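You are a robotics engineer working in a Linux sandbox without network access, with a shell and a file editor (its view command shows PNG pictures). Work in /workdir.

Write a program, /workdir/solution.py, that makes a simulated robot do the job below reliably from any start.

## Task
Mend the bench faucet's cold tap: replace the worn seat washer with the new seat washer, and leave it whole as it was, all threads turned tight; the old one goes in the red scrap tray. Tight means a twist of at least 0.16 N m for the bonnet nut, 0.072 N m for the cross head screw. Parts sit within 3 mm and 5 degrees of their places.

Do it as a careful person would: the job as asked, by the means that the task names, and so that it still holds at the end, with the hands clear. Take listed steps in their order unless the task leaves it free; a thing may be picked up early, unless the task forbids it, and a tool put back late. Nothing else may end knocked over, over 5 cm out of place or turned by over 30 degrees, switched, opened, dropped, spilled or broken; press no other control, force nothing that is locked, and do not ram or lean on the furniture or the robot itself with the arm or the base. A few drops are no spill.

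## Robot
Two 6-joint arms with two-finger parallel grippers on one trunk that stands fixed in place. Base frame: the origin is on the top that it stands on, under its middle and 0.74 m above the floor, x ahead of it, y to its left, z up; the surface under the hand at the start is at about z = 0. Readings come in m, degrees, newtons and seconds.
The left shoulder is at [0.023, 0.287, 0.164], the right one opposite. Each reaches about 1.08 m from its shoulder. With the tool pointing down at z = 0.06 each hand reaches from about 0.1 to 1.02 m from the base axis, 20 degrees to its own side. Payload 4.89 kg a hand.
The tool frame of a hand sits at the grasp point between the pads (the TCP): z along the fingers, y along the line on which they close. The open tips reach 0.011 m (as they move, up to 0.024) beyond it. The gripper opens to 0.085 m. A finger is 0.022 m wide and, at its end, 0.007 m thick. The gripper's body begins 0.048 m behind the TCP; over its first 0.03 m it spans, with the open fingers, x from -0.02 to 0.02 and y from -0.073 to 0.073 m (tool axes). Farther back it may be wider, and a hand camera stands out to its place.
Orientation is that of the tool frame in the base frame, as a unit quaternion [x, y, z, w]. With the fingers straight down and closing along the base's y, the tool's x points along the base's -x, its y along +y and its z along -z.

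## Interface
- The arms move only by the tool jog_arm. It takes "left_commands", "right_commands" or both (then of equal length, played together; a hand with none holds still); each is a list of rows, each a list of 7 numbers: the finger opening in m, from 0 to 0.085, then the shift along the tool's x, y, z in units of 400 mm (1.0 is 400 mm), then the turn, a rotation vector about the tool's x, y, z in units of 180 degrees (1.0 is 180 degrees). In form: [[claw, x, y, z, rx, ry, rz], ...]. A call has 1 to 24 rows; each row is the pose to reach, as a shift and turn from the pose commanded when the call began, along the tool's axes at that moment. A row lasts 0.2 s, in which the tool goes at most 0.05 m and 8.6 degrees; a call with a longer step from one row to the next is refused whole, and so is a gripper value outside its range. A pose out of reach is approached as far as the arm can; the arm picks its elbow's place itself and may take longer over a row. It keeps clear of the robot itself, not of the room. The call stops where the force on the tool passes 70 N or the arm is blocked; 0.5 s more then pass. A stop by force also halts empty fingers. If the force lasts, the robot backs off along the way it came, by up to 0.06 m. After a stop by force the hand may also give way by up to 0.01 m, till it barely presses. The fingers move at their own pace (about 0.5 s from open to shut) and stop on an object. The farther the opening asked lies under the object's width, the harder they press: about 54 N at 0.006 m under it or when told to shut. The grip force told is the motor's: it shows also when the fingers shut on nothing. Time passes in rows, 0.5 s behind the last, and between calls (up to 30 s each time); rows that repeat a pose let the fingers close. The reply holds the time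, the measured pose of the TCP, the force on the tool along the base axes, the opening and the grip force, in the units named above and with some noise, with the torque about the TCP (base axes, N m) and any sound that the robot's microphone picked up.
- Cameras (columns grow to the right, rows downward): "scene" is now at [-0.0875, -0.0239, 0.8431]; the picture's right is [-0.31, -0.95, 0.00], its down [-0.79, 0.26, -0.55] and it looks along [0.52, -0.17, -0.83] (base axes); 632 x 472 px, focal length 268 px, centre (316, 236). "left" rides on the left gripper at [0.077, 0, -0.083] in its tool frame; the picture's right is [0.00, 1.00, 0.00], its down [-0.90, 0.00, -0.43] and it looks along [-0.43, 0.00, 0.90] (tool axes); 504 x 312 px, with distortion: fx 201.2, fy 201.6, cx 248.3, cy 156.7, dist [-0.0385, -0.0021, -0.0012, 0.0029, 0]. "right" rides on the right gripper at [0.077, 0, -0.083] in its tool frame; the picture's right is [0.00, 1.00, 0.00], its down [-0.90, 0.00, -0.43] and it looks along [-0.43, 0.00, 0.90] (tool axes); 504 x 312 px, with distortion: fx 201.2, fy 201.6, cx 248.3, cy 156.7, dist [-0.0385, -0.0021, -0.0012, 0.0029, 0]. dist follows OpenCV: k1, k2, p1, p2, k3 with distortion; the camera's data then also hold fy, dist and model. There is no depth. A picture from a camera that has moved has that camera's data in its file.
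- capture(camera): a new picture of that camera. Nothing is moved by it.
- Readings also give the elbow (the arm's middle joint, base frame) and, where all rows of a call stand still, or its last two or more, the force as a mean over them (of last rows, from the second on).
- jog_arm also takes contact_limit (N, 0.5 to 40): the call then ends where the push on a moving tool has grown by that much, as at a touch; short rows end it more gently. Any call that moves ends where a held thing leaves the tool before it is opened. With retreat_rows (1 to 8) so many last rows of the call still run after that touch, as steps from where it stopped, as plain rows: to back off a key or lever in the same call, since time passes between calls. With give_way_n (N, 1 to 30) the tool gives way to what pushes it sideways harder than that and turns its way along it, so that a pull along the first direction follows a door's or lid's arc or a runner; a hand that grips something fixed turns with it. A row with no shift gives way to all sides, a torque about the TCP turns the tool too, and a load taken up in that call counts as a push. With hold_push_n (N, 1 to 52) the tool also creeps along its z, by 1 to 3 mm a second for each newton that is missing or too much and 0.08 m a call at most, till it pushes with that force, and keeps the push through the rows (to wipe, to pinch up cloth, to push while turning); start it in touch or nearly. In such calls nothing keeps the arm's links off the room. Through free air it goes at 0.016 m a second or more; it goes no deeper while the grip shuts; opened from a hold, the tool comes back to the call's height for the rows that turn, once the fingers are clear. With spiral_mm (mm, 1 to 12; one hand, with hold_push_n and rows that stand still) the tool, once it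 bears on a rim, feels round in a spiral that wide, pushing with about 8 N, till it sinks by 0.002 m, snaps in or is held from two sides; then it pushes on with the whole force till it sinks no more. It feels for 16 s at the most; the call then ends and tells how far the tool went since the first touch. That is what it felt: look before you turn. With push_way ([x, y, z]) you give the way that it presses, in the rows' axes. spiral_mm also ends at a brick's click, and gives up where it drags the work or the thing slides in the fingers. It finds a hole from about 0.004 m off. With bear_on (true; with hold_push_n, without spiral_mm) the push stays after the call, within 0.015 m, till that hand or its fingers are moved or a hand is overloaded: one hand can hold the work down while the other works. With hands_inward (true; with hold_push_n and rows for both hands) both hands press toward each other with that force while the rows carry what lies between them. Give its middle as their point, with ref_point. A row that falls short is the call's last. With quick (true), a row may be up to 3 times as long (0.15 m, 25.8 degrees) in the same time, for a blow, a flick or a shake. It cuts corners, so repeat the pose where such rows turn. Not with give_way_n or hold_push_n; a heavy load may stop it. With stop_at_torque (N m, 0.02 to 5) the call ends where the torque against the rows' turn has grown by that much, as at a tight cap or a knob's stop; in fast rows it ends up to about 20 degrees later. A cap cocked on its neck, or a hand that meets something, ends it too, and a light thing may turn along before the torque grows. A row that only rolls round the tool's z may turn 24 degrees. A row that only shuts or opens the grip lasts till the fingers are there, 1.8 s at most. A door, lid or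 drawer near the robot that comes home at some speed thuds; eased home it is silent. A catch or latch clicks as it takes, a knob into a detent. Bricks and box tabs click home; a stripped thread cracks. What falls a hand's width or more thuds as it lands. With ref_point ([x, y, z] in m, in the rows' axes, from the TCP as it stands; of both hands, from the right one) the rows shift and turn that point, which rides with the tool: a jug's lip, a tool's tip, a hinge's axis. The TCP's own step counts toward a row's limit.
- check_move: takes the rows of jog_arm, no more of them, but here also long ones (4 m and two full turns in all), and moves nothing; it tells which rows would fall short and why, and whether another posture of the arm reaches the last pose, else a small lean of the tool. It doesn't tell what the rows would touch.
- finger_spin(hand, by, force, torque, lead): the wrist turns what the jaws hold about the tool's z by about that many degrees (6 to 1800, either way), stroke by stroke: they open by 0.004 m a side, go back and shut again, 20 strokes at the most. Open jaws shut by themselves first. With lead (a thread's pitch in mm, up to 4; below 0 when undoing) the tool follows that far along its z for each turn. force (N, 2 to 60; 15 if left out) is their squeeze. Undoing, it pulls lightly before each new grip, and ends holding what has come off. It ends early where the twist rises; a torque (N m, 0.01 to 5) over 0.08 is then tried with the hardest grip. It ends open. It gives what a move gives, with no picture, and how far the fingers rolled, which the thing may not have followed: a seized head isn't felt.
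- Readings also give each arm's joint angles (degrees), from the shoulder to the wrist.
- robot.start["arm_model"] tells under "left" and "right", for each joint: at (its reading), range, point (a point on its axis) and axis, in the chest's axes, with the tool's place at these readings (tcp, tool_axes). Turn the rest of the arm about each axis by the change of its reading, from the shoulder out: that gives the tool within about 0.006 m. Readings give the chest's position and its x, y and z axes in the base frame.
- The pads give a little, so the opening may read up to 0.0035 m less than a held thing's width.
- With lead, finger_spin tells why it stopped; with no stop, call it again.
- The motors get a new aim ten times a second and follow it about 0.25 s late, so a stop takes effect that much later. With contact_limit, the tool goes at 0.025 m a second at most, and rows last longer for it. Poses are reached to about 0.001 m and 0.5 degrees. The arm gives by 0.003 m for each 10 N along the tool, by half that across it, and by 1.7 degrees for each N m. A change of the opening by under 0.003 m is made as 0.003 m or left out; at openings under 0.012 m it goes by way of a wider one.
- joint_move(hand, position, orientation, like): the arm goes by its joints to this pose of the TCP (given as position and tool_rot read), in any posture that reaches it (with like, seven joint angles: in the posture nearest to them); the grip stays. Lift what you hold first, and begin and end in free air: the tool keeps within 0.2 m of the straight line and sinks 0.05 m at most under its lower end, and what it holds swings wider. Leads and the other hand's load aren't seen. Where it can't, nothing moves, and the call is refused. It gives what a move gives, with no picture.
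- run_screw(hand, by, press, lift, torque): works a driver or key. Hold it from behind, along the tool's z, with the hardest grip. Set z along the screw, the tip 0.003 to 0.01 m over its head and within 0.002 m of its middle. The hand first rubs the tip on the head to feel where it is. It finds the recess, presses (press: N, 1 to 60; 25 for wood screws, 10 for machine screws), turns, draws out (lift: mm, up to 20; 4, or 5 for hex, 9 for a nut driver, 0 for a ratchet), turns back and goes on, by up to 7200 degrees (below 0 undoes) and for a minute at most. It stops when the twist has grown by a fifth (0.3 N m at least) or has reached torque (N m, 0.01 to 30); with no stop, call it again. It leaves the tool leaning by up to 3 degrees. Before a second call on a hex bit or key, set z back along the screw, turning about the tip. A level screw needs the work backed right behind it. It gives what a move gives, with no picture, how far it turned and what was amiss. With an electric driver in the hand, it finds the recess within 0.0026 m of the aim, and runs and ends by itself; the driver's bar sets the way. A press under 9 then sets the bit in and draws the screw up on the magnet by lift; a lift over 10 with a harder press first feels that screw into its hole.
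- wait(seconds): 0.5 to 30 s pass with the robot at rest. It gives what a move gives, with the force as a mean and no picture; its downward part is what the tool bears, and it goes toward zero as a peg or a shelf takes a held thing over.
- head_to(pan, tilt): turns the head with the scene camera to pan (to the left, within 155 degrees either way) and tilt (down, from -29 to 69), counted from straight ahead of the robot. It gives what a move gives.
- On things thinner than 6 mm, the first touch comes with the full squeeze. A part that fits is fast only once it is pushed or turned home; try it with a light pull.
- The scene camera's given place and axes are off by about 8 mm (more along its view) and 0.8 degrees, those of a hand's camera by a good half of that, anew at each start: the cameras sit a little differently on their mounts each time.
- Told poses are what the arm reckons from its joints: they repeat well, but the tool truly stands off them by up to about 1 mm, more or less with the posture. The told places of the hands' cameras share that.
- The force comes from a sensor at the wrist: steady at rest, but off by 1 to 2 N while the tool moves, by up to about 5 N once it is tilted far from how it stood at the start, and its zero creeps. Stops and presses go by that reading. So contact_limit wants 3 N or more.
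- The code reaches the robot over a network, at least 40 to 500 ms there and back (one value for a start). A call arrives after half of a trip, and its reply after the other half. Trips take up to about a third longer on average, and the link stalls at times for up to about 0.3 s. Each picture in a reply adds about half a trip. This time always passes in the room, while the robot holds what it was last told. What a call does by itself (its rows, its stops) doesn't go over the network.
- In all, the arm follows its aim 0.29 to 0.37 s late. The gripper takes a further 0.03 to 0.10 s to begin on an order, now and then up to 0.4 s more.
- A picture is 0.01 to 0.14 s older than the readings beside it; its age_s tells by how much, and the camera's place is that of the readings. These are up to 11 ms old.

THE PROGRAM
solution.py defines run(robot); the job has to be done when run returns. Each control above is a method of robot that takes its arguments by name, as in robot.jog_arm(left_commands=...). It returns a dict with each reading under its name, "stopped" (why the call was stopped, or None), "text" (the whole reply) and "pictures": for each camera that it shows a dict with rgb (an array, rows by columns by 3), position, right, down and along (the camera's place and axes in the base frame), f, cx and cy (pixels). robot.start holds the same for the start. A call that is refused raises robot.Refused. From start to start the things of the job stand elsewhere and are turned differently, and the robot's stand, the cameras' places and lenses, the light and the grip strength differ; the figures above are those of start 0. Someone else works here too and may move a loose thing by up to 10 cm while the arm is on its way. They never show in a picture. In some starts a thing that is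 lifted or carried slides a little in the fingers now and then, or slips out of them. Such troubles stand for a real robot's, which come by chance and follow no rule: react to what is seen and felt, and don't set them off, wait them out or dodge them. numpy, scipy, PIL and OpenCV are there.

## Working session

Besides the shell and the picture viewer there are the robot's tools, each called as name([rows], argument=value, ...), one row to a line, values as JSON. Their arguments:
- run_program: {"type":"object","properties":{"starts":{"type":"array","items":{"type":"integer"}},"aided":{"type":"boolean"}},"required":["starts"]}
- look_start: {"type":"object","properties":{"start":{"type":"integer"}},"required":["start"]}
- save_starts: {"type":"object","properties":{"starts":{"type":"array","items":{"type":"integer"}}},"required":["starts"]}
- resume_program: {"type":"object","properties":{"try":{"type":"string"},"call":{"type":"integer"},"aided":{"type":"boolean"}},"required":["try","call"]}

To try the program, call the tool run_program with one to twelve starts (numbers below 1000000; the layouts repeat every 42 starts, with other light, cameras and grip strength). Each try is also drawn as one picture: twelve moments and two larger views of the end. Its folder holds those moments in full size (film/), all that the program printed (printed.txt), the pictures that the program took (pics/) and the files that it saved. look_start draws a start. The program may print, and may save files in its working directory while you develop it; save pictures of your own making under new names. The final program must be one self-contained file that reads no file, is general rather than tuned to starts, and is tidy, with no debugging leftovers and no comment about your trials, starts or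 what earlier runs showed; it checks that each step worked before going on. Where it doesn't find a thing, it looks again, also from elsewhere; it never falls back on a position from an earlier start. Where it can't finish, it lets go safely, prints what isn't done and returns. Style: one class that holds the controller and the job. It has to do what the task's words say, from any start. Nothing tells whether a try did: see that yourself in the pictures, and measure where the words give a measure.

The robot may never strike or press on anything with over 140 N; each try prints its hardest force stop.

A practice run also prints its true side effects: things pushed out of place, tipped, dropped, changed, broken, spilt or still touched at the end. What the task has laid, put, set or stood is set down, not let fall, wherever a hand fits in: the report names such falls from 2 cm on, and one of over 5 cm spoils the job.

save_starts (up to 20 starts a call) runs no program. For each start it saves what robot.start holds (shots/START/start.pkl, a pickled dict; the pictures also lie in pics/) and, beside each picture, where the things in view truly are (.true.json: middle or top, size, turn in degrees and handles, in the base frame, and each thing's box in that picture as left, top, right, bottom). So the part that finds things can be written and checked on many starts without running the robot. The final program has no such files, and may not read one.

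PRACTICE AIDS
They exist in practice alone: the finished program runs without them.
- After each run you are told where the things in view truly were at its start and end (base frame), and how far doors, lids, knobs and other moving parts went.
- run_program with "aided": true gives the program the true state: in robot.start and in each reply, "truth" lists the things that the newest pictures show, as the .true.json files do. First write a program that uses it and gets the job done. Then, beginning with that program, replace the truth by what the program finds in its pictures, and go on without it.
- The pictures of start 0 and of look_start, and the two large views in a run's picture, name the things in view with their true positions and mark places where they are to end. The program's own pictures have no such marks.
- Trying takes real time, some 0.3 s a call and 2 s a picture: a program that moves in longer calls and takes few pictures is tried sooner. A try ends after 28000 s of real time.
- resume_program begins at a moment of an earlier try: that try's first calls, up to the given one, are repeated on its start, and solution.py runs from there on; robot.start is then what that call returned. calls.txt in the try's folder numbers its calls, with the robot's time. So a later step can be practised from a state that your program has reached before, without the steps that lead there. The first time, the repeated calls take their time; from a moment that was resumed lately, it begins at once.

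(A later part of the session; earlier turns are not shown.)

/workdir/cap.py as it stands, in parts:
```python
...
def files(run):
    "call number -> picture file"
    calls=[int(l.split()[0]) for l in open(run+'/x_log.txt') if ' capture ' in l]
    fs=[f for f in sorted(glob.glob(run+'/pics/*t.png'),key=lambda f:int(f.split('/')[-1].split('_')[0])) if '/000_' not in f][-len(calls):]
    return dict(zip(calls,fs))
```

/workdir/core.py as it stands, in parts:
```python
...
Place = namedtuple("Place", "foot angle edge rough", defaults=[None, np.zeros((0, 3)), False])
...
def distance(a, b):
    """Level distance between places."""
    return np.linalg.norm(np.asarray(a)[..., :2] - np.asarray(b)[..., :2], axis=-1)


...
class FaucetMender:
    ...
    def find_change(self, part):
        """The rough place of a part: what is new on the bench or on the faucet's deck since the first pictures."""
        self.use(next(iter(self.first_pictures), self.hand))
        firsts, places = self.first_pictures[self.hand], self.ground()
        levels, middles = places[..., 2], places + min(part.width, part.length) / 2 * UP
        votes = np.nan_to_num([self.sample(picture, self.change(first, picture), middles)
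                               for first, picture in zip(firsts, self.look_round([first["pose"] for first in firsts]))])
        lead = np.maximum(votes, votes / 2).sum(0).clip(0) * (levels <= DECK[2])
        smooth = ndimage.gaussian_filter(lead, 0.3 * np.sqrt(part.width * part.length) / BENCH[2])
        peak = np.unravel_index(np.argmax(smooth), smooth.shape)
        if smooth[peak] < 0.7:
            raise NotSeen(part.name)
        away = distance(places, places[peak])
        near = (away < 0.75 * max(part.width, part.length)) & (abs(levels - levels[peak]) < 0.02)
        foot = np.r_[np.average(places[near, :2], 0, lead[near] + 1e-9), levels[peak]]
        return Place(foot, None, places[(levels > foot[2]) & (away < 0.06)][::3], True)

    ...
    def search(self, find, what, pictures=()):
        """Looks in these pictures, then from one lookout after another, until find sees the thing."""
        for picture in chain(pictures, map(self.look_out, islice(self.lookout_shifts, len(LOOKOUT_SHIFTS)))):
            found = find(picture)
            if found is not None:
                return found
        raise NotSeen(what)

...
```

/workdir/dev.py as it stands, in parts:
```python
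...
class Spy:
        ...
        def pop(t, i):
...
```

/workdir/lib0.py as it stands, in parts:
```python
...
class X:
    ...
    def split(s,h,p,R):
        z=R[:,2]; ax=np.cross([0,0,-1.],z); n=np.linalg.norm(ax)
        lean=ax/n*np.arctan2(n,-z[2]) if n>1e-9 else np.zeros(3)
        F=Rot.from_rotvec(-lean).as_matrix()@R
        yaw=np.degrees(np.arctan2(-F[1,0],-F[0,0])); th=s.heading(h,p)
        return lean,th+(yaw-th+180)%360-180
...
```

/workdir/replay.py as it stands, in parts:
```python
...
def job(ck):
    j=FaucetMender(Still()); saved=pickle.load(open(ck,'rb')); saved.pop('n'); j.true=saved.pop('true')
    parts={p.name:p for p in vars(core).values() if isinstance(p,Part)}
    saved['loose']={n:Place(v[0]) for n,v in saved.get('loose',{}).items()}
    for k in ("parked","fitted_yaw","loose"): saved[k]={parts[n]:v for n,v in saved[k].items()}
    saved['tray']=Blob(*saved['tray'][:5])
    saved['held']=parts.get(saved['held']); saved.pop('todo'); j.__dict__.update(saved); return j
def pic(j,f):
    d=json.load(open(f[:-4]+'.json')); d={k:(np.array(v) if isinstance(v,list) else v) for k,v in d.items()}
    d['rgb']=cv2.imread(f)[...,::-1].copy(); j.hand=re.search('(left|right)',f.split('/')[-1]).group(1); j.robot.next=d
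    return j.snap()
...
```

```bash
cd /workdir && for d in $(grep -l "left the tool" runs/*/x_log.txt); do echo "== $d"; grep -B2 -A14 "left the tool" $d | grep -E "~moved|left the tool|STOP" | cut -c1-170; done
```

```text
== runs/031_start30/x_log.txt
 37   60.4 r   210.0   -33.0  213.4   -0.2  15.1 F  -0.8   0.1   0.2 Tz  0.00 g  7.4  0N move<travel<set_down<shift_washer<take_washer<lay_washer_rea thud STOP
   !! 37 stopped in row 3 (right hand): the held thing left the tool; the commanded pose is now the measured one
   ~moved 37 new seat washer [0.153, 0.061, 0.191] -> [0.025, 0.134, 0.007] yaw 43.0 114.0 tilt 90
   ~moved 38 new seat washer [0.025, 0.134, 0.007] -> [0.019, 0.147, 0.007] yaw 114.0 -66.0 tilt 90
== runs/034_start29/x_log.txt
223  521.6 l   380.2  -239.8  223.7  -63.8   0.2 F  -1.0   0.4  -0.4 Tz  0.00 g  0.0 31N move<travel<set_down<park<take_off_handle thud STOP
   !! 223 stopped in row 5 (left hand): the held thing left the tool; the commanded pose is now the measured one
   ~moved 223 fluted cold handle [0.29, -0.107, 0.209] -> [0.42, -0.167, 0.022] yaw -64.0 125.0 tilt 88
   ~moved 224 fluted cold handle [0.42, -0.167, 0.022] -> [0.496, -0.15, 0.02] yaw 125.0 -6.0 tilt 90
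== runs/043_start54/x_log.txt
282  525.4 l   310.2  -130.2   62.7  -61.7   0.1 F   0.4  -0.7   0.1 Tz  0.02 g  0.0 30N move<travel<set_down<park<take_off thud STOP
   !! 282 stopped in row 5 (left hand): the held thing left the tool; the commanded pose is now the measured one
== runs/046_start31/x_log.txt
218  451.2 l   251.2     5.1  183.1 -130.1   0.1 F  -0.1   0.0  -0.8 Tz  0.02 g  0.0 34N feel<pull_free<take_off_handle  STOP
   !! 218 stopped in row 12 (left hand): the held thing left the tool; the commanded pose is now the measured one
== runs/046_start35/x_log.txt
246  521.6 l   312.5    95.6  145.6   85.2  -0.2 F  -0.2  -0.3  -0.2 Tz  0.01 g  8.8 40N feel<pull_free<take_off_nut  STOP
   !! 246 stopped in row 7 (left hand): the held thing left the tool; the commanded pose is now the measured one
   ~moved 256 bench faucet [0.264, 0.13, 0.079] -> [0.264, 0.13, 0.081] yaw -66.0 -66.0 tilt 2
   ~moved 257 bench faucet [0.264, 0.13, 0.081] -> [0.265, 0.128, 0.088] yaw -66.0 -65.0 tilt 5
== runs/048_start29/x_log.txt
258  546.5 l   293.0  -103.0  252.5   63.8  -0.1 F   0.1   0.0  -0.4 Tz  0.01 g  0.0 23N roll<screw_stroke<screw_strokes<take_off_handle  STOP
   !! 258 stopped in row 24 (left hand): the held thing left the tool; the commanded pose is now the measured one
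   ~moved 258 short cross screwdriver [0.29, -0.107, 0.212] -> [0.282, -0.122, 0.209] yaw 34.0 107.0 tilt 14
== runs/048_start40/x_log.txt
219  438.1 l   409.4    60.1  223.8  -79.8  -0.2 F   0.8  -0.4   0.7 Tz -0.01 g  0.0 36N move<travel<set_down<park<take_off_handle thud STOP
   !! 219 stopped in row 5 (left hand): the held thing left the tool; the commanded pose is now the measured one
   ~moved 219 fluted cold handle [0.281, -0.032, 0.209] -> [0.4, 0.023, 0.023] yaw -79.0 -88.0 tilt 98
   ~moved 220 fluted cold handle [0.4, 0.023, 0.023] -> [0.385, 0.021, 0.02] yaw -88.0 -85.0 tilt 90
== runs/048_start66/x_log.txt
323  599.0 r   343.0  -225.5  248.0   60.4  -0.5 F   0.1  -0.4  -0.4 Tz  0.01 g  0.0 28N roll<screw_stroke<screw_strokes<take_off_handle  STOP
   !! 323 stopped in row 10 (right hand): the held thing left the tool; the commanded pose is now the measured one
   ~moved 323 short cross screwdriver [0.345, -0.223, 0.212] -> [0.323, -0.231, 0.209] yaw -82.0 -15.0 tilt 16
   ~moved 324 short cross screwdriver [0.323, -0.231, 0.209] -> [0.31, -0.228, 0.204] yaw -15.0 -25.0 tilt 28
   ~moved 325 short cross screwdriver [0.31, -0.228, 0.204] -> [0.283, -0.216, 0.054] yaw -25.0 -128.0 tilt 135
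== runs/051_start75/x_log.txt
362  623.8 l   306.5    91.0  212.3  -70.0   0.2 F  -0.2   0.0   0.5 Tz -0.02 g  6.3  0N move<travel<hover_over_tap<lower_onto_tap<put_on_tap<refit thud STOP
   !! 362 stopped in row 10 (left hand): the held thing left the tool; the commanded pose is now the measured one
== runs/051_start79/x_log.txt
 80  121.2 r   263.6   229.0  212.9   39.9  -0.5 F  -0.4  -0.4  -0.1 Tz  0.01 g  7.3  0N move<travel<set_down<shift_loose<take_loose<lay_ready thud STOP
   !! 80 stopped in row 6 (right hand): the held thing left the tool; the commanded pose is now the measured one
461  843.2 r   190.1  -149.8  217.3  114.5   0.0 F  -1.0   0.7   0.2 Tz -0.01 g  0.0 36N move<travel<hover_over_tap<lower_onto_tap<put_on_tap<refit_n thud STOP
   !! 461 stopped in row 5 (right hand): the held thing left the tool; the commanded pose is now the measured one
```

```bash
cd /workdir && python - <<'EOF'
import re
s=open('replay.py').read()
s=s.replace("    saved['tray']=","    for ps in saved.get('first_pictures',{}).values():\n        for p in ps: p['layers']=p['layers'].astype(np.float32); p['loose']={parts[n]:Place(v) for n,v in p.get('loose',{}).items()}\n    saved['dropped']=[parts[n] for n in saved.get('dropped',[])]\n    saved['tray']=")
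open('replay.py','w').write(s)
EOF
cat > v/ch2.py <<'EOF'
import sys,time,os; sys.path.insert(0,'.')
from replay import *
from multiprocessing import Pool
parts={p.name:p for p in vars(core).values() if isinstance(p,Part)}
KEY={'blue cap':'blue button cap','handle':'fluted cold handle','bonnet nut':'bonnet nut','cartridge':'cold stem cartridge','worn washer':'worn seat washer','new washer':'new seat washer','screwdriver':'short cross screwdriver','screw':'cross head screw'}
def cases(run):
    "first change search after each checkpoint"
    lines=open(run+'/x_log.txt').read().split('\n'); ck=None; nums=[]; out=[]; last=''; name=None
    for l in lines:
        m=re.match(r'== call (\d+)',l)
        if m: ck=int(m.group(1)); nums=[]
        m=re.search(r'practice drop \d+ ([a-z ]+) \[',l)
        if m: name=m.group(1); nums=[]
        if '~press_home screw False' in l: name='screw'; nums=[]
        m=re.match(r' *(\d+) capture snap<look_round<.*find_change',l)
        if m and ck is not None:
            nums.append(int(m.group(1)))
            if len(nums)==len(next(iter(job(run+'/x_ck%d.pkl'%ck).first_pictures.values()))): out.append((run,ck,name,nums)); ck=None
    return out
def one(case):
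    run,ck,name,nums=case; j=job(run+'/x_ck%d.pkl'%ck); part=parts[name]; j.loose.pop(part,None)
    ps=[pic(j,glob.glob(run+'/pics/%03d_*.png'%n)[0]) for n in nums]
    j.look_round=lambda poses:ps; j.use=lambda h:None
    tr=re.findall(r'~find_change %s .*true (\[.*?\])'%name,open(run+'/x_log.txt').read())
    true=eval(tr[0]) if tr else j.true.get(KEY[name],{}).get('centre')
    try: r=j.find_change(part)
    except NotSeen: r=None
    if hasattr(j,'dbg'):
        votes,smooth,places=j.dbg
        im=np.dstack([(votes>0).sum(0)*40,smooth*100,(votes<0).sum(0)*15+places[...,2]*1500]).clip(0,255).astype(np.uint8)
        if true: cv2.circle(im,(int((true[1]+0.8)*1000),int(true[0]*1000)),15,(255,255,255),1)
        cv2.imwrite('v/chw_%s_%d.png'%(run.split('/')[-1],ck),im[...,::-1])
        sc=smooth.max(); at=true and smooth[distance(places,true)<0.01].max(initial=0)
    else: sc=at=0
    return '%s %d %s -> %s true %s err %s best %.2f at-true %.2f'%(run,ck,name,r and r.foot.round(3),true,r and true and round(1000*distance(r.foot,true)),sc,at or 0)
if __name__=='__main__':
    cs=[c for pat in sys.argv[1:] for run in sorted(glob.glob('runs/'+pat)) for c in cases(run)]
    for o in Pool(2).map(one,cs): print(o)
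EOF
grep -m3 "find_change" runs/052_start1/x_log.txt; ls runs/052_start1/pics | head -8
cp core.py v/core_keep.py; sed -i 's/^        if smooth\[peak\] < 0.7:/        self.dbg = votes, smooth, places\n&/' core.py; python v/ch2.py '052_*'
```

```text
240  429.5 r   408.3  -106.6  329.9  104.1   0.1 F  -0.4  -0.4  -0.1 Tz -0.03 g 85.1  0N move<travel<look_round<find_change<search_part<retrieve  
241 capture snap<look_round<find_change<search_part<retrieve
242  431.6 r   408.3  -106.5  329.7   13.7   0.1 F  -0.7   0.5  -0.6 Tz -0.02 g 85.1  0N roll<turn_to<travel<look_round<find_change<search_part<retri  
000_left.json
000_left.png
000_right.json
000_right.png
000_scene.json
000_scene.png
004_right.json
004_right.pngmultiprocessing.pool.RemoteTraceback: 
"""
Traceback (most recent call last):
  File "/workdir/v/ch2.py", line 22, in one
    ps=[pic(j,glob.glob(run+'/pics/%03d_*.png'%n)[0]) for n in nums]
              ~~~~~~~~~~~~~~~~~~~~~~~~~~~~~~~~~~~^^^
IndexError: list index out of range
"""

The above exception was the direct cause of the following exception:

Traceback (most recent call last):
  File "/workdir/v/ch2.py", line 38, in <module>
    for o in Pool(2).map(one,cs): print(o)
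             ~~~~~~~~~~~^^^^^^^^
IndexError: list index out of range
```

```bash
cd /workdir && ls runs/052_start1/pics | grep png | tr '\n' ' '; echo; grep capture runs/052_start1/x_log.txt | awk '{print $1}' | tr '\n' ' '; echo; grep -n "capture" runs/052_start1/calls.txt | head -40 | cut -c1-60
```

```text
000_left.png 000_right.png 000_scene.png 004_right.png 009_left.png 017_right.png 021_right.png 024_right.png 027_right.png 030_right.png 034_right.png 040_right.png 061_right.png 130_right.png 134_right.png 143_right.png 255_right.png 282_right.png 286_right.png 289_right.png 291_right.png 294_right.png 297_right.png 302_right.png 320_right.png 430_right.png 439_right.png 466_right.png 504_right.png 569_right.png 704_right.png 742_right.png 745_right.png 748_right.png 750_right.png 753_right.png 756_right.png 763_left.png 766_left.png 769_left.png 772_left.png 774_left.png 778_left.png 781_left.png 784_left.png 790_left.png 805_left.png 835_right.png 841_right.png 846_right.png 850_right.png 854_right.png 858_right.png 862_right.png 865_right.png 868_right.png 871_right.png 873_right.png 876_right.png 879_right.png 
3 7 13 16 19 21 24 27 32 49 105 108 116 216 241 244 247 249 252 255 260 277 380 389 415 451 514 645 682 685 688 690 693 696 703 706 709 712 714 717 720 723 729 744 774 780 784 788 792 796 800 803 806 809 811 814 817 
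3:3 5.4 s capture
7:7 11.3 s capture
13:13 28.9 s capture
16:16 32.2 s capture
19:19 35.5 s capture
21:21 37.3 s capture
24:24 40.6 s capture
27:27 43.9 s capture
32:32 49.9 s capture
49:49 76.2 s capture
105:105 174.0 s capture
108:108 177.3 s capture
116:116 193.3 s capture
216:216 388.4 s capture
241:241 429.6 s capture
244:244 432.9 s capture
247:247 436.2 s capture
249:249 438.0 s capture
252:252 441.3 s capture
255:255 444.6 s capture
260:260 451.3 s capture
277:277 476.7 s capture
380:380 673.1 s capture
389:389 687.8 s capture
415:415 729.5 s capture
451:451 783.2 s capture
514:514 890.9 s capture
645:645 1083.4 s capture
682:682 1143.8 s capture
685:685 1147.1 s capture
688:688 1150.5 s capture
690:690 1152.2 s capture
693:693 1155.5 s capture
696:696 1158.8 s capture
703:703 1173.9 s capture
706:706 1177.2 s capture
709:709 1180.5 s capture
712:712 1183.8 s capture
714:714 1185.6 s capture
717:717 1188.9 s capture
```

```bash
cd /workdir && python - <<'EOF'
s=open('v/ch2.py').read()
s=s.replace("""    ps=[pic(j,glob.glob(run+'/pics/%03d_*.png'%n)[0]) for n in nums]
""","""    caps=[int(l.split()[0]) for l in open(run+'/calls.txt') if 'capture' in l]; files=sorted((f for f in glob.glob(run+'/pics/*.png') if '/000_' not in f),key=lambda f:int(f.split('/')[-1].split('_')[0]))
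    ps=[pic(j,files[caps.index(n)]) for n in nums]
    cv2.imwrite('v/chp_%s_%d.png'%(run.split('/')[-1],ck),np.vstack([np.hstack([p['rgb'] for p in ps[k:k+2]]) for k in range(0,len(ps)-1,2)])[...,::-1])
""")
open('v/ch2.py','w').write(s)
EOF
python v/ch2.py '052_*'
```

```text
runs/052_start0 302 handle -> [ 0.013 -0.148  0.   ] true [-0.006, -0.151, 0.02] err 20 best 3.30 at-true 3.30
runs/052_start0 696 screw -> None true None err None best 0.24 at-true 0.00
runs/052_start1 236 handle -> [ 0.32  -0.133  0.   ] true [0.325, -0.131, 0.024] err 5 best 3.54 at-true 3.54
runs/052_start1 673 screw -> [0.294 0.627 0.   ] true [0.425, -0.162, 0.066] err 800 best 0.77 at-true 0.00
runs/052_start2 241 handle -> [ 0.307 -0.309  0.   ] true [0.304, -0.308, 0.02] err 3 best 5.39 at-true 5.39
runs/052_start2 584 screw -> [ 0.324 -0.334  0.   ] true [0.235, -0.294, 0.004] err 98 best 4.52 at-true 0.96
runs/052_start3 236 handle -> [ 0.301 -0.364  0.   ] true [0.3, -0.364, 0.02] err 1 best 5.94 at-true 5.94
runs/052_start3 865 screw -> [ 0.415 -0.331  0.   ] true [0.501, -0.481, 0.004] err 173 best 6.00 at-true 0.89
runs/052_start4 243 handle -> [0.245 0.046 0.   ] true [0.242, 0.039, 0.02] err 7 best 6.44 at-true 6.44
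runs/052_start5 225 handle -> [ 0.209 -0.242  0.   ] true [0.21, -0.24, 0.02] err 3 best 3.22 at-true 3.22
runs/052_start5 586 screw -> None true [0.083, -0.337, 0.004] err None best 0.20 at-true 0.20
```

View /workdir/v/chp_052_start1_673.png

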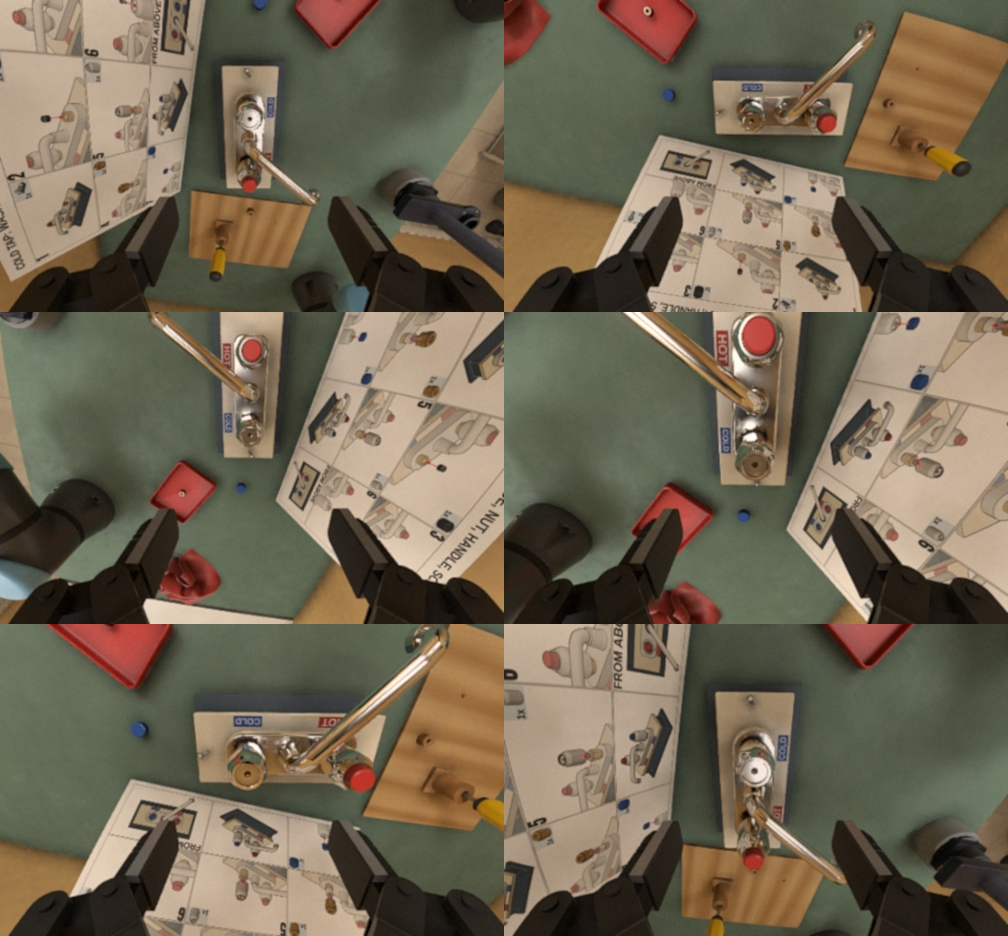

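View /workdir/v/chw_052_start1_673.png

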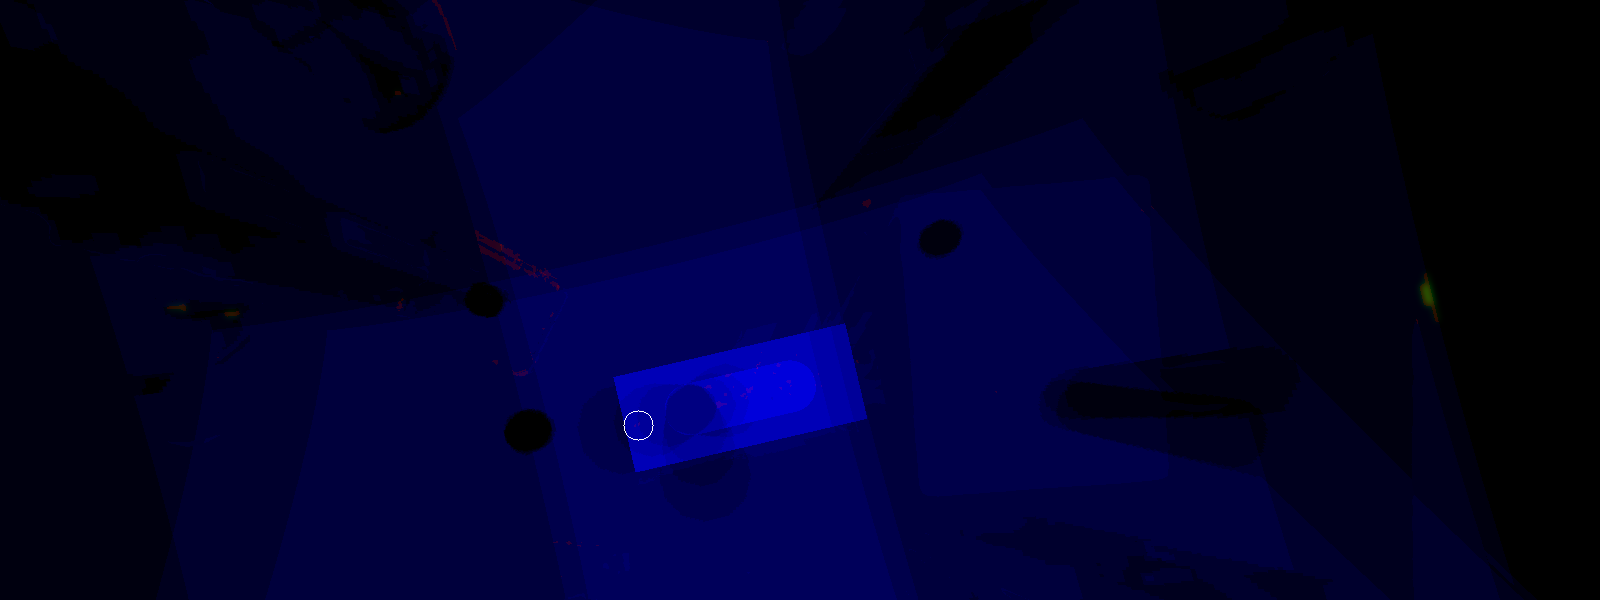

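View /workdir/v/chp_052_start5_586.png

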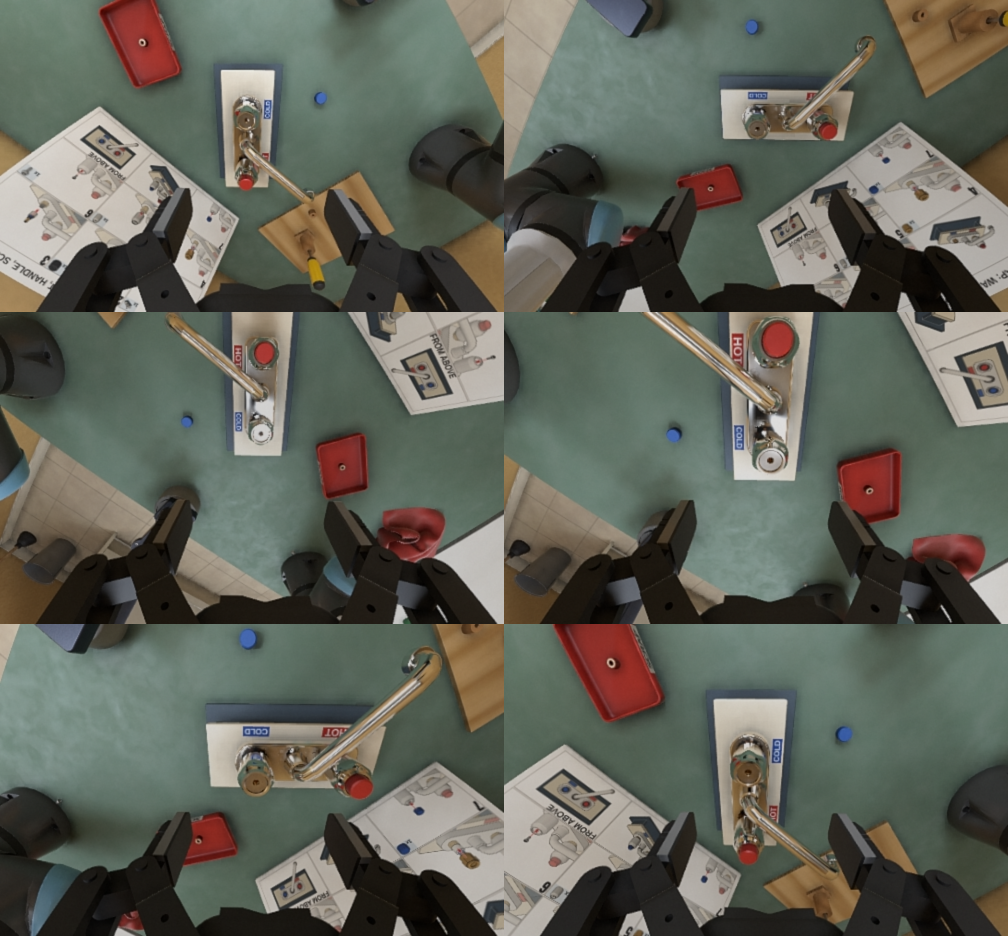

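```bash
cd /workdir && awk '/practice drop/{f=1} f' runs/052_start4/x_log.txt | grep -v "look_round" | cut -c1-175 | head -90; awk '/practice drop/{f=1} f' runs/052_start3/x_log.txt | grep -v "look_round" | cut -c1-175 | head -60
```

```text
   practice drop 243 handle [ 0.16  -0.101  0.223] from tap 0.161
== call 243 t 393 done: undo the screw and take off the handle tip [  1.5   0.5 107.6]
244  395.5 l   159.6  -100.9  223.4 -114.4   0.1 F  -0.1   0.2  -0.8 Tz  0.00 g 54.7  0N set_fingers<open_for<retrieve  
   ~moved 244 fluted cold handle [0.233, 0.002, 0.029] -> [0.242, 0.039, 0.02] yaw 50.0 -15.0 tilt 90
245  396.9 l   159.8  -100.9  264.4 -114.4   0.4 F  -0.5   0.2  -0.7 Tz  0.00 g 54.7  0N move<rise<retrieve  
   ~find_change handle [0.2454 0.0456 0.    ] angle 0 n=438 err 7.5 true [0.242, 0.039, 0.02] tilt 90 yaw -15.0
272  428.3 l   225.9    48.5  209.2   -9.8 -15.1 F  -0.1   0.4  -1.9 Tz -0.01 g 85.2  0N move<travel<grip_loose<take_loose<lay_ready<retrieve  
273  429.9 l   225.9    48.6   86.3   -9.8 -15.1 F  -0.1   0.9  -1.8 Tz -0.04 g 85.2  0N move<travel<grip_loose<take_loose<lay_ready<retrieve  
274 capture snap<look_closely<grip_loose<take_loose<lay_ready<retrieve
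   ~find_part handle None true [0.242, 0.039, 0.02] tilt 90 yaw -15.0
276  432.4 l   225.9    48.6   86.3   -9.8 -15.1 F  -0.2   1.1  -1.6 Tz -0.04 g 63.1  0N set_fingers<open_for<shut_at<grip_loose<take_loose<lay_ready  
277  433.5 l   227.0    48.7   80.9   -9.8 -15.1 F  -0.5   0.8  -1.9 Tz -0.03 g 63.1  0N move<settle<shut_at<grip_loose<take_loose<lay_ready<retrieve  
278  434.6 l   227.8    48.7   81.1   -9.8 -15.1 F  -0.6   0.7  -1.6 Tz -0.02 g 63.1  0N move<settle<shut_at<grip_loose<take_loose<lay_ready<retrieve  
279  438.2 l   241.9    46.5   28.1  -10.3 -14.5 F  -0.4   0.8  -1.1 Tz -0.01 g 63.1  0N feel<shut_at<grip_loose<take_loose<lay_ready<retrieve  
280  439.9 l   241.8    46.5   28.2  -10.3 -14.5 F  -0.4   0.6  -1.7 Tz -0.01 g 47.5 39N set_fingers<close_on<shut_at<grip_loose<take_loose<lay_ready  
281  441.6 l   238.8    46.9   46.2  -10.3 -14.5 F  -0.5   0.7  -2.8 Tz -0.04 g 47.5 38N move<shift_loose<take_loose<lay_ready<retrieve  
   ~held 281 fluted cold handle [ 1.7 -0.8  8. ] tilt 91 
284  443.1 l   226.5    49.3   93.9  -10.3 -14.2 F  -0.3   0.5  -3.0 Tz -0.02 g 47.5 39N move<travel<set_down<shift_loose<take_loose<lay_ready<retrie  
285  444.8 l   227.1    49.4  224.1  -10.5 -14.4 F  -0.1   0.5  -3.2 Tz -0.01 g 47.5 38N move<travel<set_down<shift_loose<take_loose<lay_ready<retrie  
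286  448.0 l   161.2   -96.7  224.7 -100.2 -14.7 F   0.8  -0.1  -2.3 Tz -0.02 g 47.5 38N move<travel<set_down<shift_loose<take_loose<lay_ready<retrie  
287  449.9 l   160.7   -95.6   54.1 -100.2 -14.7 F   1.0  -0.3  -2.0 Tz -0.03 g 47.5 39N move<travel<set_down<shift_loose<take_loose<lay_ready<retrie  
288  453.7 l   161.1   -96.6   28.3 -100.3 -14.6 F   1.3  -0.4  -0.7 Tz -0.02 g 47.5 39N feel<set_down<shift_loose<take_loose<lay_ready<retrieve  STOP
289  455.5 l   161.0   -96.5   28.3 -100.3 -14.6 F   1.0  -0.6  -0.7 Tz -0.02 g 55.7  0N set_fingers<open_for<set_down<shift_loose<take_loose<lay_rea  
290  457.2 l   160.6   -96.8   78.2 -100.2 -14.6 F   1.4   0.2  -1.5 Tz -0.06 g 55.7  0N move<set_down<shift_loose<take_loose<lay_ready<retrieve  
293  458.9 l   162.9   -84.3  127.1 -100.2 -14.7 F   1.3  -0.1  -1.3 Tz -0.04 g 85.2  0N move<travel<grip_loose<take_loose<lay_ready<retrieve  
294  460.3 l   162.6   -84.1  208.8 -100.2 -14.6 F   1.4  -0.1  -1.9 Tz -0.06 g 85.2  0N move<travel<grip_loose<take_loose<lay_ready<retrieve  
295  461.8 l   159.3  -100.1  209.5 -110.4   0.1 F   0.0   0.2  -0.7 Tz  0.02 g 85.2  0N move<travel<grip_loose<take_loose<lay_ready<retrieve  
296  463.5 l   159.7   -99.9   85.5 -110.4   0.1 F   0.1   0.0  -0.5 Tz  0.01 g 85.2  0N move<travel<grip_loose<take_loose<lay_ready<retrieve  
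297 capture snap<look_closely<grip_loose<take_loose<lay_ready<retrieve
   ~find_part handle [ 0.1641 -0.0891  0.    ] angle 168 n=0 err 9.4 true [0.161, -0.098, 0.02] tilt 90 yaw -100.0
299  465.6 l   159.7  -100.0   85.8 -110.2   0.0 F   0.2  -0.3  -0.4 Tz  0.01 g 63.1  0N set_fingers<open_for<shut_at<grip_loose<take_loose<lay_ready  
300  466.7 l   163.5   -89.4   81.5 -110.2   0.0 F  -0.2  -0.1  -0.7 Tz  0.03 g 63.1  0N move<settle<shut_at<grip_loose<take_loose<lay_ready<retrieve  
301  467.8 l   163.5   -89.4   81.5 -110.2   0.0 F  -0.1  -0.2  -0.6 Tz  0.01 g 63.1  0N move<settle<shut_at<grip_loose<take_loose<lay_ready<retrieve  
302  468.9 l   164.5   -89.6   80.4 -109.7   0.0 F  -0.4   0.0  -0.4 Tz  0.02 g 63.1  0N move<settle<shut_at<grip_loose<take_loose<lay_ready<retrieve  
303  469.9 l   164.5   -89.6   80.5 -109.7   0.0 F  -0.3   0.0  -0.7 Tz  0.01 g 63.1  0N move<settle<shut_at<grip_loose<take_loose<lay_ready<retrieve  
304  473.6 l   163.9   -88.9   25.9 -110.2   0.2 F   0.1   0.4  -0.2 Tz  0.01 g 63.1  0N feel<shut_at<grip_loose<take_loose<lay_ready<retrieve  
305  475.3 l   164.0   -89.0   25.9 -110.2   0.2 F   0.3   0.8   0.4 Tz  0.01 g 48.7 38N set_fingers<close_on<shut_at<grip_loose<take_loose<lay_ready  
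306  476.9 l   163.9   -89.0   25.8 -110.2   0.2 F  -0.1   0.7  -0.2 Tz  0.02 g 72.7  0N set_fingers<open_for<round_at<take_loose<lay_ready<retrieve  
307  478.8 l   163.9   -89.0   25.7 -200.1  -0.2 F   0.0  -0.2  -0.4 Tz  0.02 g 72.7  0N roll<turn_to<round_at<take_loose<lay_ready<retrieve  
   ~moved 307 fluted cold handle [0.162, -0.1, 0.02] -> [0.148, -0.091, 0.02] yaw -105.0 -159.0 tilt 90
308  479.9 l   163.6   -88.8   39.0 -200.1  -0.2 F   0.4   0.2  -1.1 Tz  0.00 g 72.7  0N move<settle<round_at<take_loose<lay_ready<retrieve  
309  481.8 l   163.7   -88.9   39.0 -200.1  -0.2 F   0.0   0.6  -1.5 Tz  0.00 g  0.0 31N set_fingers<close_on<round_at<take_loose<lay_ready<retrieve  
   ~moved 309 fluted cold handle [0.148, -0.091, 0.02] -> [-0.017, -0.194, 0.02] yaw -160.0 41.0 tilt 90
310  483.6 l   163.7   -88.9   39.0 -200.1  -0.2 F   0.0   0.4  -1.4 Tz -0.01 g 72.7  0N set_fingers<open_for<round_at<take_loose<lay_ready<retrieve thud, thud, thud, thud 
   ~moved 310 fluted cold handle [-0.017, -0.194, 0.02] -> [-0.758, 0.495, -0.714] yaw 41.0 -9.0 tilt 170
311  485.5 l   163.7   -88.6   39.7 -110.0   0.1 F   0.4  -0.1  -1.2 Tz  0.00 g 72.7  0N roll<turn_to<round_at<take_loose<lay_ready<retrieve thud, thud 
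   ~moved 311 fluted cold handle [-0.758, 0.495, -0.714] -> [-1.222, 0.586, -0.72] yaw -9.0 -7.0 tilt 90
312  486.6 l   163.7   -88.6   39.6 -110.1   0.1 F  -0.1  -0.1  -1.4 Tz -0.01 g 72.7  0N move<settle<round_at<take_loose<lay_ready<retrieve  
   ~moved 312 fluted cold handle [-1.222, 0.586, -0.72] -> [-1.317, 0.597, -0.72] yaw -7.0 -7.0 tilt 90
313  487.7 l   163.7   -88.7   38.6 -110.1   0.1 F   0.3  -0.2  -0.6 Tz -0.01 g 72.7  0N move<settle<round_at<take_loose<lay_ready<retrieve  
   ~moved 313 fluted cold handle [-1.317, 0.597, -0.72] -> [-1.376, 0.605, -0.72] yaw -7.0 173.0 tilt 90
314  489.7 l   163.6   -88.6   38.5 -110.1   0.1 F   0.2   0.0  -0.8 Tz  0.00 g  0.0 31N set_fingers<close_on<round_at<take_loose<lay_ready<retrieve  
   ~moved 314 fluted cold handle [-1.376, 0.605, -0.72] -> [-1.399, 0.608, -0.72] yaw 173.0 173.0 tilt 90
315  491.8 l   164.1   -88.6   38.6 -110.1   0.1 F   0.3   0.0  -1.3 Tz  0.00 g 73.7  0N set_fingers<open_for<round_at<take_loose<lay_ready<retrieve  
316  493.3 l   164.0   -88.6   38.5 -155.0  -0.1 F  -0.2   0.1  -0.3 Tz  0.02 g 73.7  0N roll<turn_to<round_at<take_loose<lay_ready<retrieve  
317  494.4 l   164.0   -88.7   38.5 -155.0  -0.1 F  -0.1  -0.1  -0.6 Tz  0.01 g 73.7  0N move<settle<round_at<take_loose<lay_ready<retrieve  
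318  496.4 l   164.1   -88.8   39.3 -155.5   0.0 F  -0.4   0.0  -0.9 Tz  0.01 g  0.0 31N set_fingers<close_on<round_at<take_loose<lay_ready<retrieve  
319  498.5 l   164.0   -88.7   39.2 -155.5  -0.1 F  -0.2   0.1  -1.0 Tz  0.01 g 73.7  0N set_fingers<open_for<round_at<take_loose<lay_ready<retrieve  
320  500.4 l   163.9   -88.6   39.0  -65.3  -0.1 F   0.0  -0.2  -1.0 Tz  0.01 g 73.7  0N roll<turn_to<round_at<take_loose<lay_ready<retrieve  
321  501.4 l   163.9   -88.6   39.0  -65.3  -0.1 F   0.4  -0.2  -1.3 Tz  0.02 g 73.7  0N move<settle<round_at<take_loose<lay_ready<retrieve  
322  503.5 l   163.9   -88.6   38.9  -65.3  -0.1 F   0.1  -0.2  -0.9 Tz  0.01 g  0.0 30N set_fingers<close_on<round_at<take_loose<lay_ready<retrieve  
323  505.6 l   164.6   -88.6   38.8  -65.3  -0.1 F   0.1  -0.3  -0.9 Tz  0.01 g 80.4  0N set_fingers<open_for<let_be<take_loose<lay_ready<retrieve  
324  507.5 l   164.0   -88.8   98.8  -65.3  -0.1 F   0.0  -0.1  -0.8 Tz  0.00 g 80.4  0N move<rise<let_be<take_loose<lay_ready<retrieve  
326  509.2 l   163.9   -88.8   98.8  -40.1  -0.1 F   0.2   0.0  -1.4 Tz -0.02 g 85.2  0N roll<turn_to<travel<grip_loose<take_loose<lay_ready<retrieve  
327  510.3 l   164.0   -88.8   86.2  -40.1  -0.1 F   0.7   0.2  -0.7 Tz  0.02 g 85.2  0N move<travel<grip_loose<take_loose<lay_ready<retrieve  
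328 capture snap<look_closely<grip_loose<take_loose<lay_ready<retrieve
   ~moved 328 cross head screw [0.152, -0.122, 0.008] -> [0.127, -0.117, 0.004] yaw -175.0 -92.0 tilt 77
   ~find_part handle None true [-1.399, 0.608, -0.72] tilt 90 yaw 173.0
355  540.8 l   299.8    49.8  399.9    0.0  12.0 F   0.7  -0.5  -0.3 Tz  0.00 g 85.2  0N move<travel<look_out<search<search_part<grip_loose<take_loos  
356 capture snap<look_out<search<search_part<grip_loose<take_loose<lay_r
   ~find_part handle None true [-1.399, 0.608, -0.72] tilt 90 yaw 173.0
359  543.3 l   339.9   250.0  399.5    0.1  12.1 F   0.3  -0.9   0.0 Tz -0.01 g 85.2  0N move<travel<look_out<search<search_part<grip_loose<take_loos  
360 capture snap<look_out<search<search_part<grip_loose<take_loose<lay_r
   ~find_part handle None true [-1.399, 0.608, -0.72] tilt 90 yaw 173.0
363  545.1 l   400.8   200.2  399.4    0.1  12.1 F   1.0  -0.9   0.1 Tz -0.01 g 85.2  0N move<travel<look_out<search<search_part<grip_loose<take_loos  
364 capture snap<look_out<search<search_part<grip_loose<take_loose<lay_r
   ~find_part handle None true [-1.399, 0.608, -0.72] tilt 90 yaw 173.0
367  548.2 l   359.2  -150.2  400.6    0.0  12.0 F   0.8  -0.5   0.0 Tz -0.02 g 85.2  0N move<travel<look_out<search<search_part<grip_loose<take_loos  
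368 capture snap<look_out<search<search_part<grip_loose<take_loose<lay_r
   ~find_part handle None true [-1.399, 0.608, -0.72] tilt 90 yaw 173.0
371  551.8 l   280.7   250.1  399.4    0.0  12.1 F   0.8  -0.9  -0.1 Tz -0.01 g 85.2  0N move<travel<look_out<search<search_part<grip_loose<take_loos  
372 capture snap<look_out<search<search_part<grip_loose<take_loose<lay_r
   ~find_part handle None true [-1.399, 0.608, -0.72] tilt 90 yaw 173.0
375  554.7 l   460.3    -0.3  400.3    0.0  12.1 F   0.4  -0.5   0.0 Tz  0.00 g 85.2  0N move<travel<look_out<search<search_part<grip_loose<take_loos  
376 capture snap<look_out<search<search_part<grip_loose<take_loose<lay_r
   ~find_part handle None true [-1.399, 0.608, -0.72] tilt 90 yaw 173.0
   practice drop 236 handle [ 0.295 -0.351  0.224] from tap 0.139
== call 236 t 445 done: undo the screw and take off the handle tip [  4.3   0.7 107.2]
237  447.0 r   295.0  -350.4  223.7   52.0  -0.1 F   1.5  -0.5  -0.1 Tz  0.01 g 54.8  0N set_fingers<open_for<retrieve  
   ~moved 237 fluted cold handle [0.308, -0.351, 0.02] -> [0.3, -0.364, 0.02] yaw -121.0 59.0 tilt 90
238  448.6 r   295.0  -350.5  263.7   52.0  -0.1 F   0.7   0.6  -0.5 Tz -0.01 g 54.8  0N move<rise<retrieve  
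   ~find_change handle [ 0.3006 -0.3641  0.    ] angle 0 n=78 err 0.7 true [0.3, -0.364, 0.02] tilt 90 yaw 59.0
264  482.6 r   316.0  -364.7  210.0    0.1  14.8 F   0.9   0.9  -0.7 Tz  0.02 g 85.3  0N move<travel<grip_loose<take_loose<lay_ready<retrieve  
265  484.4 r   316.0  -364.3   85.9    0.1  14.8 F   0.8   0.4   1.0 Tz  0.00 g 85.3  0N move<travel<grip_loose<take_loose<lay_ready<retrieve  
266 capture snap<look_closely<grip_loose<take_loose<lay_ready<retrieve
   ~find_part handle [ 0.2965 -0.3647  0.    ] angle 150 n=0 err 3.6 true [0.3, -0.364, 0.02] tilt 90 yaw 59.0
270  487.3 r   329.1  -364.8  135.1    0.1  14.8 F   0.9   0.5  -1.5 Tz  0.00 g 85.3  0N move<travel<grip_loose<take_loose<lay_ready<retrieve  
271  488.8 r   329.2  -364.2  209.5    0.1  14.8 F   0.8   0.5  -0.1 Tz -0.02 g 85.3  0N move<travel<grip_loose<take_loose<lay_ready<retrieve  
272  491.4 r   304.5  -351.7  209.6   59.9  15.0 F   2.3   0.9   0.2 Tz -0.04 g 85.3  0N move<travel<grip_loose<take_loose<lay_ready<retrieve  
273  493.2 r   304.0  -351.2   85.8   59.8  15.0 F   1.1   0.9   0.8 Tz  0.00 g 85.3  0N move<travel<grip_loose<take_loose<lay_ready<retrieve  
274 capture snap<look_closely<grip_loose<take_loose<lay_ready<retrieve
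   ~find_part handle [ 0.2972 -0.367   0.    ] angle 153 n=0 err 4.1 true [0.3, -0.364, 0.02] tilt 90 yaw 59.0
276  495.8 r   303.9  -351.1   85.9   59.8  14.9 F   1.8   1.0   1.1 Tz -0.02 g 63.2  0N set_fingers<open_for<shut_at<grip_loose<take_loose<lay_ready  
277  497.1 r   306.1  -351.7   81.1   59.8  14.9 F   1.2   0.3   0.2 Tz -0.02 g 63.2  0N move<settle<shut_at<grip_loose<take_loose<lay_ready<retrieve  
278  500.9 r   298.6  -363.7   28.4   60.2  15.1 F   1.7   0.7   0.1 Tz -0.03 g 63.2  0N feel<shut_at<grip_loose<take_loose<lay_ready<retrieve  
279  502.7 r   298.8  -363.8   28.4   60.2  15.1 F   1.2   0.3   2.6 Tz -0.05 g 48.1 40N set_fingers<close_on<shut_at<grip_loose<take_loose<lay_ready  
280  504.6 r   300.1  -361.5   46.1   60.2  15.0 F   1.1   0.5  -0.4 Tz -0.04 g 48.1 39N move<shift_loose<take_loose<lay_ready<retrieve  
   ~held 280 fluted cold handle [-2.7  0.4  8.7] tilt 90 
283  506.4 r   306.7  -350.0   94.3   60.2  15.1 F   1.1   0.2  -0.2 Tz -0.04 g 48.1 39N move<travel<set_down<shift_loose<take_loose<lay_ready<retrie  
284  508.2 r   306.5  -349.9  223.9   60.2  15.1 F   0.9  -0.5  -0.8 Tz -0.05 g 48.1 39N move<travel<set_down<shift_loose<take_loose<lay_ready<retrie  
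285  509.6 r   332.1  -406.9  224.0   60.3  15.2 F   1.2   1.5  -1.0 Tz -0.01 g 48.1 39N move<travel<set_down<shift_loose<take_loose<lay_ready<retrie  
286  511.6 r   331.4  -406.5   54.9   60.3  15.2 F   1.4  -0.2  -0.7 Tz -0.03 g 48.1 40N move<travel<set_down<shift_loose<take_loose<lay_ready<retrie  
287  515.5 r   331.6  -407.1   28.6   60.3  15.2 F   1.1   0.9   1.9 Tz -0.01 g 48.1 40N feel<set_down<shift_loose<take_loose<lay_ready<retrieve  STOP
288  517.3 r   331.6  -407.1   28.6   60.3  15.2 F   1.2   0.8   1.4 Tz -0.01 g 55.6  0N set_fingers<open_for<set_down<shift_loose<take_loose<lay_rea  
289  519.1 r   331.6  -407.1   78.8   60.2  15.3 F   1.3   1.3  -0.2 Tz -0.02 g 55.6  0N move<set_down<shift_loose<take_loose<lay_ready<retrieve  
292  521.2 r   337.9  -395.5  127.0   60.2  15.2 F   1.0   0.8   0.5 Tz -0.04 g 85.3  0N move<travel<grip_loose<take_loose<lay_ready<retrieve  
293  522.9 r   337.3  -395.6  209.3   60.3  15.1 F   2.0   0.2  -0.3 Tz -0.07 g 85.3  0N move<travel<grip_loose<take_loose<lay_ready<retrieve  
294  524.3 r   330.0  -409.5  209.9   60.0   0.2 F   0.4   0.6  -0.2 Tz  0.01 g 85.3  0N move<travel<grip_loose<take_loose<lay_ready<retrieve  
295  526.2 r   330.1  -409.2   85.6   60.0  -0.3 F   0.6  -0.5   0.5 Tz  0.02 g 85.3  0N move<travel<grip_loose<take_loose<lay_ready<retrieve  
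296 capture snap<look_closely<grip_loose<take_loose<lay_ready<retrieve
   ~find_part handle [ 0.3257 -0.4152  0.    ] angle 153 n=0 err 8.4 true [0.33, -0.408, 0.02] tilt 90 yaw 60.0
298  528.8 r   330.0  -409.2   85.8   60.0  -0.3 F   0.7  -0.6   0.4 Tz  0.02 g 63.2  0N set_fingers<open_for<shut_at<grip_loose<take_loose<lay_ready  
299  530.0 r   326.2  -415.4   80.8   60.0  -0.3 F   1.0  -0.7   0.1 Tz  0.01 g 63.2  0N move<settle<shut_at<grip_loose<take_loose<lay_ready<retrieve  
300  533.8 r   325.6  -415.1   26.1   60.0  -0.3 F   1.0   0.0  -0.7 Tz  0.03 g 63.2  0N feel<shut_at<grip_loose<take_loose<lay_ready<retrieve  
301  535.6 r   325.5  -415.1   26.1   60.0   0.0 F   1.8   0.2  -0.8 Tz  0.01 g 48.3 40N set_fingers<close_on<shut_at<grip_loose<take_loose<lay_ready  
302  537.6 r   325.5  -415.1   26.0   60.0   0.0 F   1.5   0.4  -0.6 Tz  0.01 g 72.9  0N set_fingers<open_for<round_at<take_loose<lay_ready<retrieve  
303  539.6 r   325.5  -415.1   26.0  -30.0  -0.0 F   0.7  -0.1   0.1 Tz  0.02 g 72.9  0N roll<turn_to<round_at<take_loose<lay_ready<retrieve  
   ~moved 303 fluted cold handle [0.331, -0.405, 0.02] -> [0.342, -0.415, 0.02] yaw 60.0 8.0 tilt 90
304  540.8 r   324.9  -414.9   38.9  -29.9  -0.0 F   1.5  -0.1  -0.8 Tz  0.00 g 72.9  0N move<settle<round_at<take_loose<lay_ready<retrieve  
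305  543.1 r   324.9  -414.9   39.0  -29.9  -0.0 F   0.9   0.3  -0.9 Tz -0.01 g  0.0 31N set_fingers<close_on<round_at<take_loose<lay_ready<retrieve  
   ~moved 305 fluted cold handle [0.342, -0.415, 0.02] -> [0.428, -0.372, 0.02] yaw 8.0 68.0 tilt 90
   ~moved 305 blue button cap [0.415, -0.36, 0.007] -> [0.41, -0.334, 0.007] yaw -129.0 -109.0 tilt 0
306  545.3 r   324.9  -414.9   39.0  -29.9  -0.0 F   1.3   0.3  -0.8 Tz -0.01 g 73.2  0N set_fingers<open_for<round_at<take_loose<lay_ready<retrieve  
307  547.3 r   324.9  -414.9   38.7   60.0  -0.1 F   0.5   0.3  -1.0 Tz  0.01 g 73.2  0N roll<turn_to<round_at<take_loose<lay_ready<retrieve  
308  548.6 r   324.9  -414.9   38.8   59.9  -0.1 F   0.6   0.3  -1.0 Tz  0.01 g 73.2  0N move<settle<round_at<take_loose<lay_ready<retrieve  
309  550.8 r   326.0  -415.2   38.6   59.9  -0.1 F   0.9   0.3  -0.7 Tz  0.01 g  0.0 33N set_fingers<close_on<round_at<take_loose<lay_ready<retrieve  
310  552.8 r   326.0  -415.2   38.5   59.9  -0.1 F   0.8   0.3  -0.6 Tz  0.01 g 73.2  0N set_fingers<open_for<round_at<take_loose<lay_ready<retrieve  
311  554.4 r   325.9  -415.2   38.5   15.1  -0.1 F   1.0  -0.3  -1.1 Tz  0.02 g 73.2  0N roll<turn_to<round_at<take_loose<lay_ready<retrieve  
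312  555.7 r   325.9  -415.2   38.5   15.1  -0.1 F   0.9  -0.3  -0.9 Tz  0.02 g 73.2  0N move<settle<round_at<take_loose<lay_ready<retrieve  
313  557.7 r   326.0  -415.2   39.3   15.1  -0.1 F   0.8  -0.1  -0.8 Tz  0.02 g  0.0 32N set_fingers<close_on<round_at<take_loose<lay_ready<retrieve  
314  559.7 r   326.0  -415.2   39.3   15.1  -0.1 F   1.1   0.1  -0.4 Tz  0.01 g 73.7  0N set_fingers<open_for<round_at<take_loose<lay_ready<retrieve  
315  561.7 r   326.1  -415.2   39.2  105.0  -0.2 F   0.6   0.1  -0.9 Tz  0.02 g 73.7  0N roll<turn_to<round_at<take_loose<lay_ready<retrieve  
316  563.0 r   326.1  -415.3   39.2  105.0  -0.2 F   0.9   0.0  -0.9 Tz  0.01 g 73.7  0N move<settle<round_at<take_loose<lay_ready<retrieve  
317  565.4 r   326.1  -415.3   39.1  105.0  -0.2 F   0.6   0.0  -0.7 Tz  0.01 g  0.0 32N set_fingers<close_on<round_at<take_loose<lay_ready<retrieve  
318  567.4 r   326.1  -415.3   39.1  105.0  -0.2 F   0.5   0.1  -0.9 Tz  0.01 g 79.9  0N set_fingers<open_for<let_be<take_loose<lay_ready<retrieve  
319  569.5 r   325.5  -414.9   99.1  105.0  -0.2 F   1.5  -0.1  -0.9 Tz -0.01 g 79.9  0N move<rise<let_be<take_loose<lay_ready<retrieve  
```

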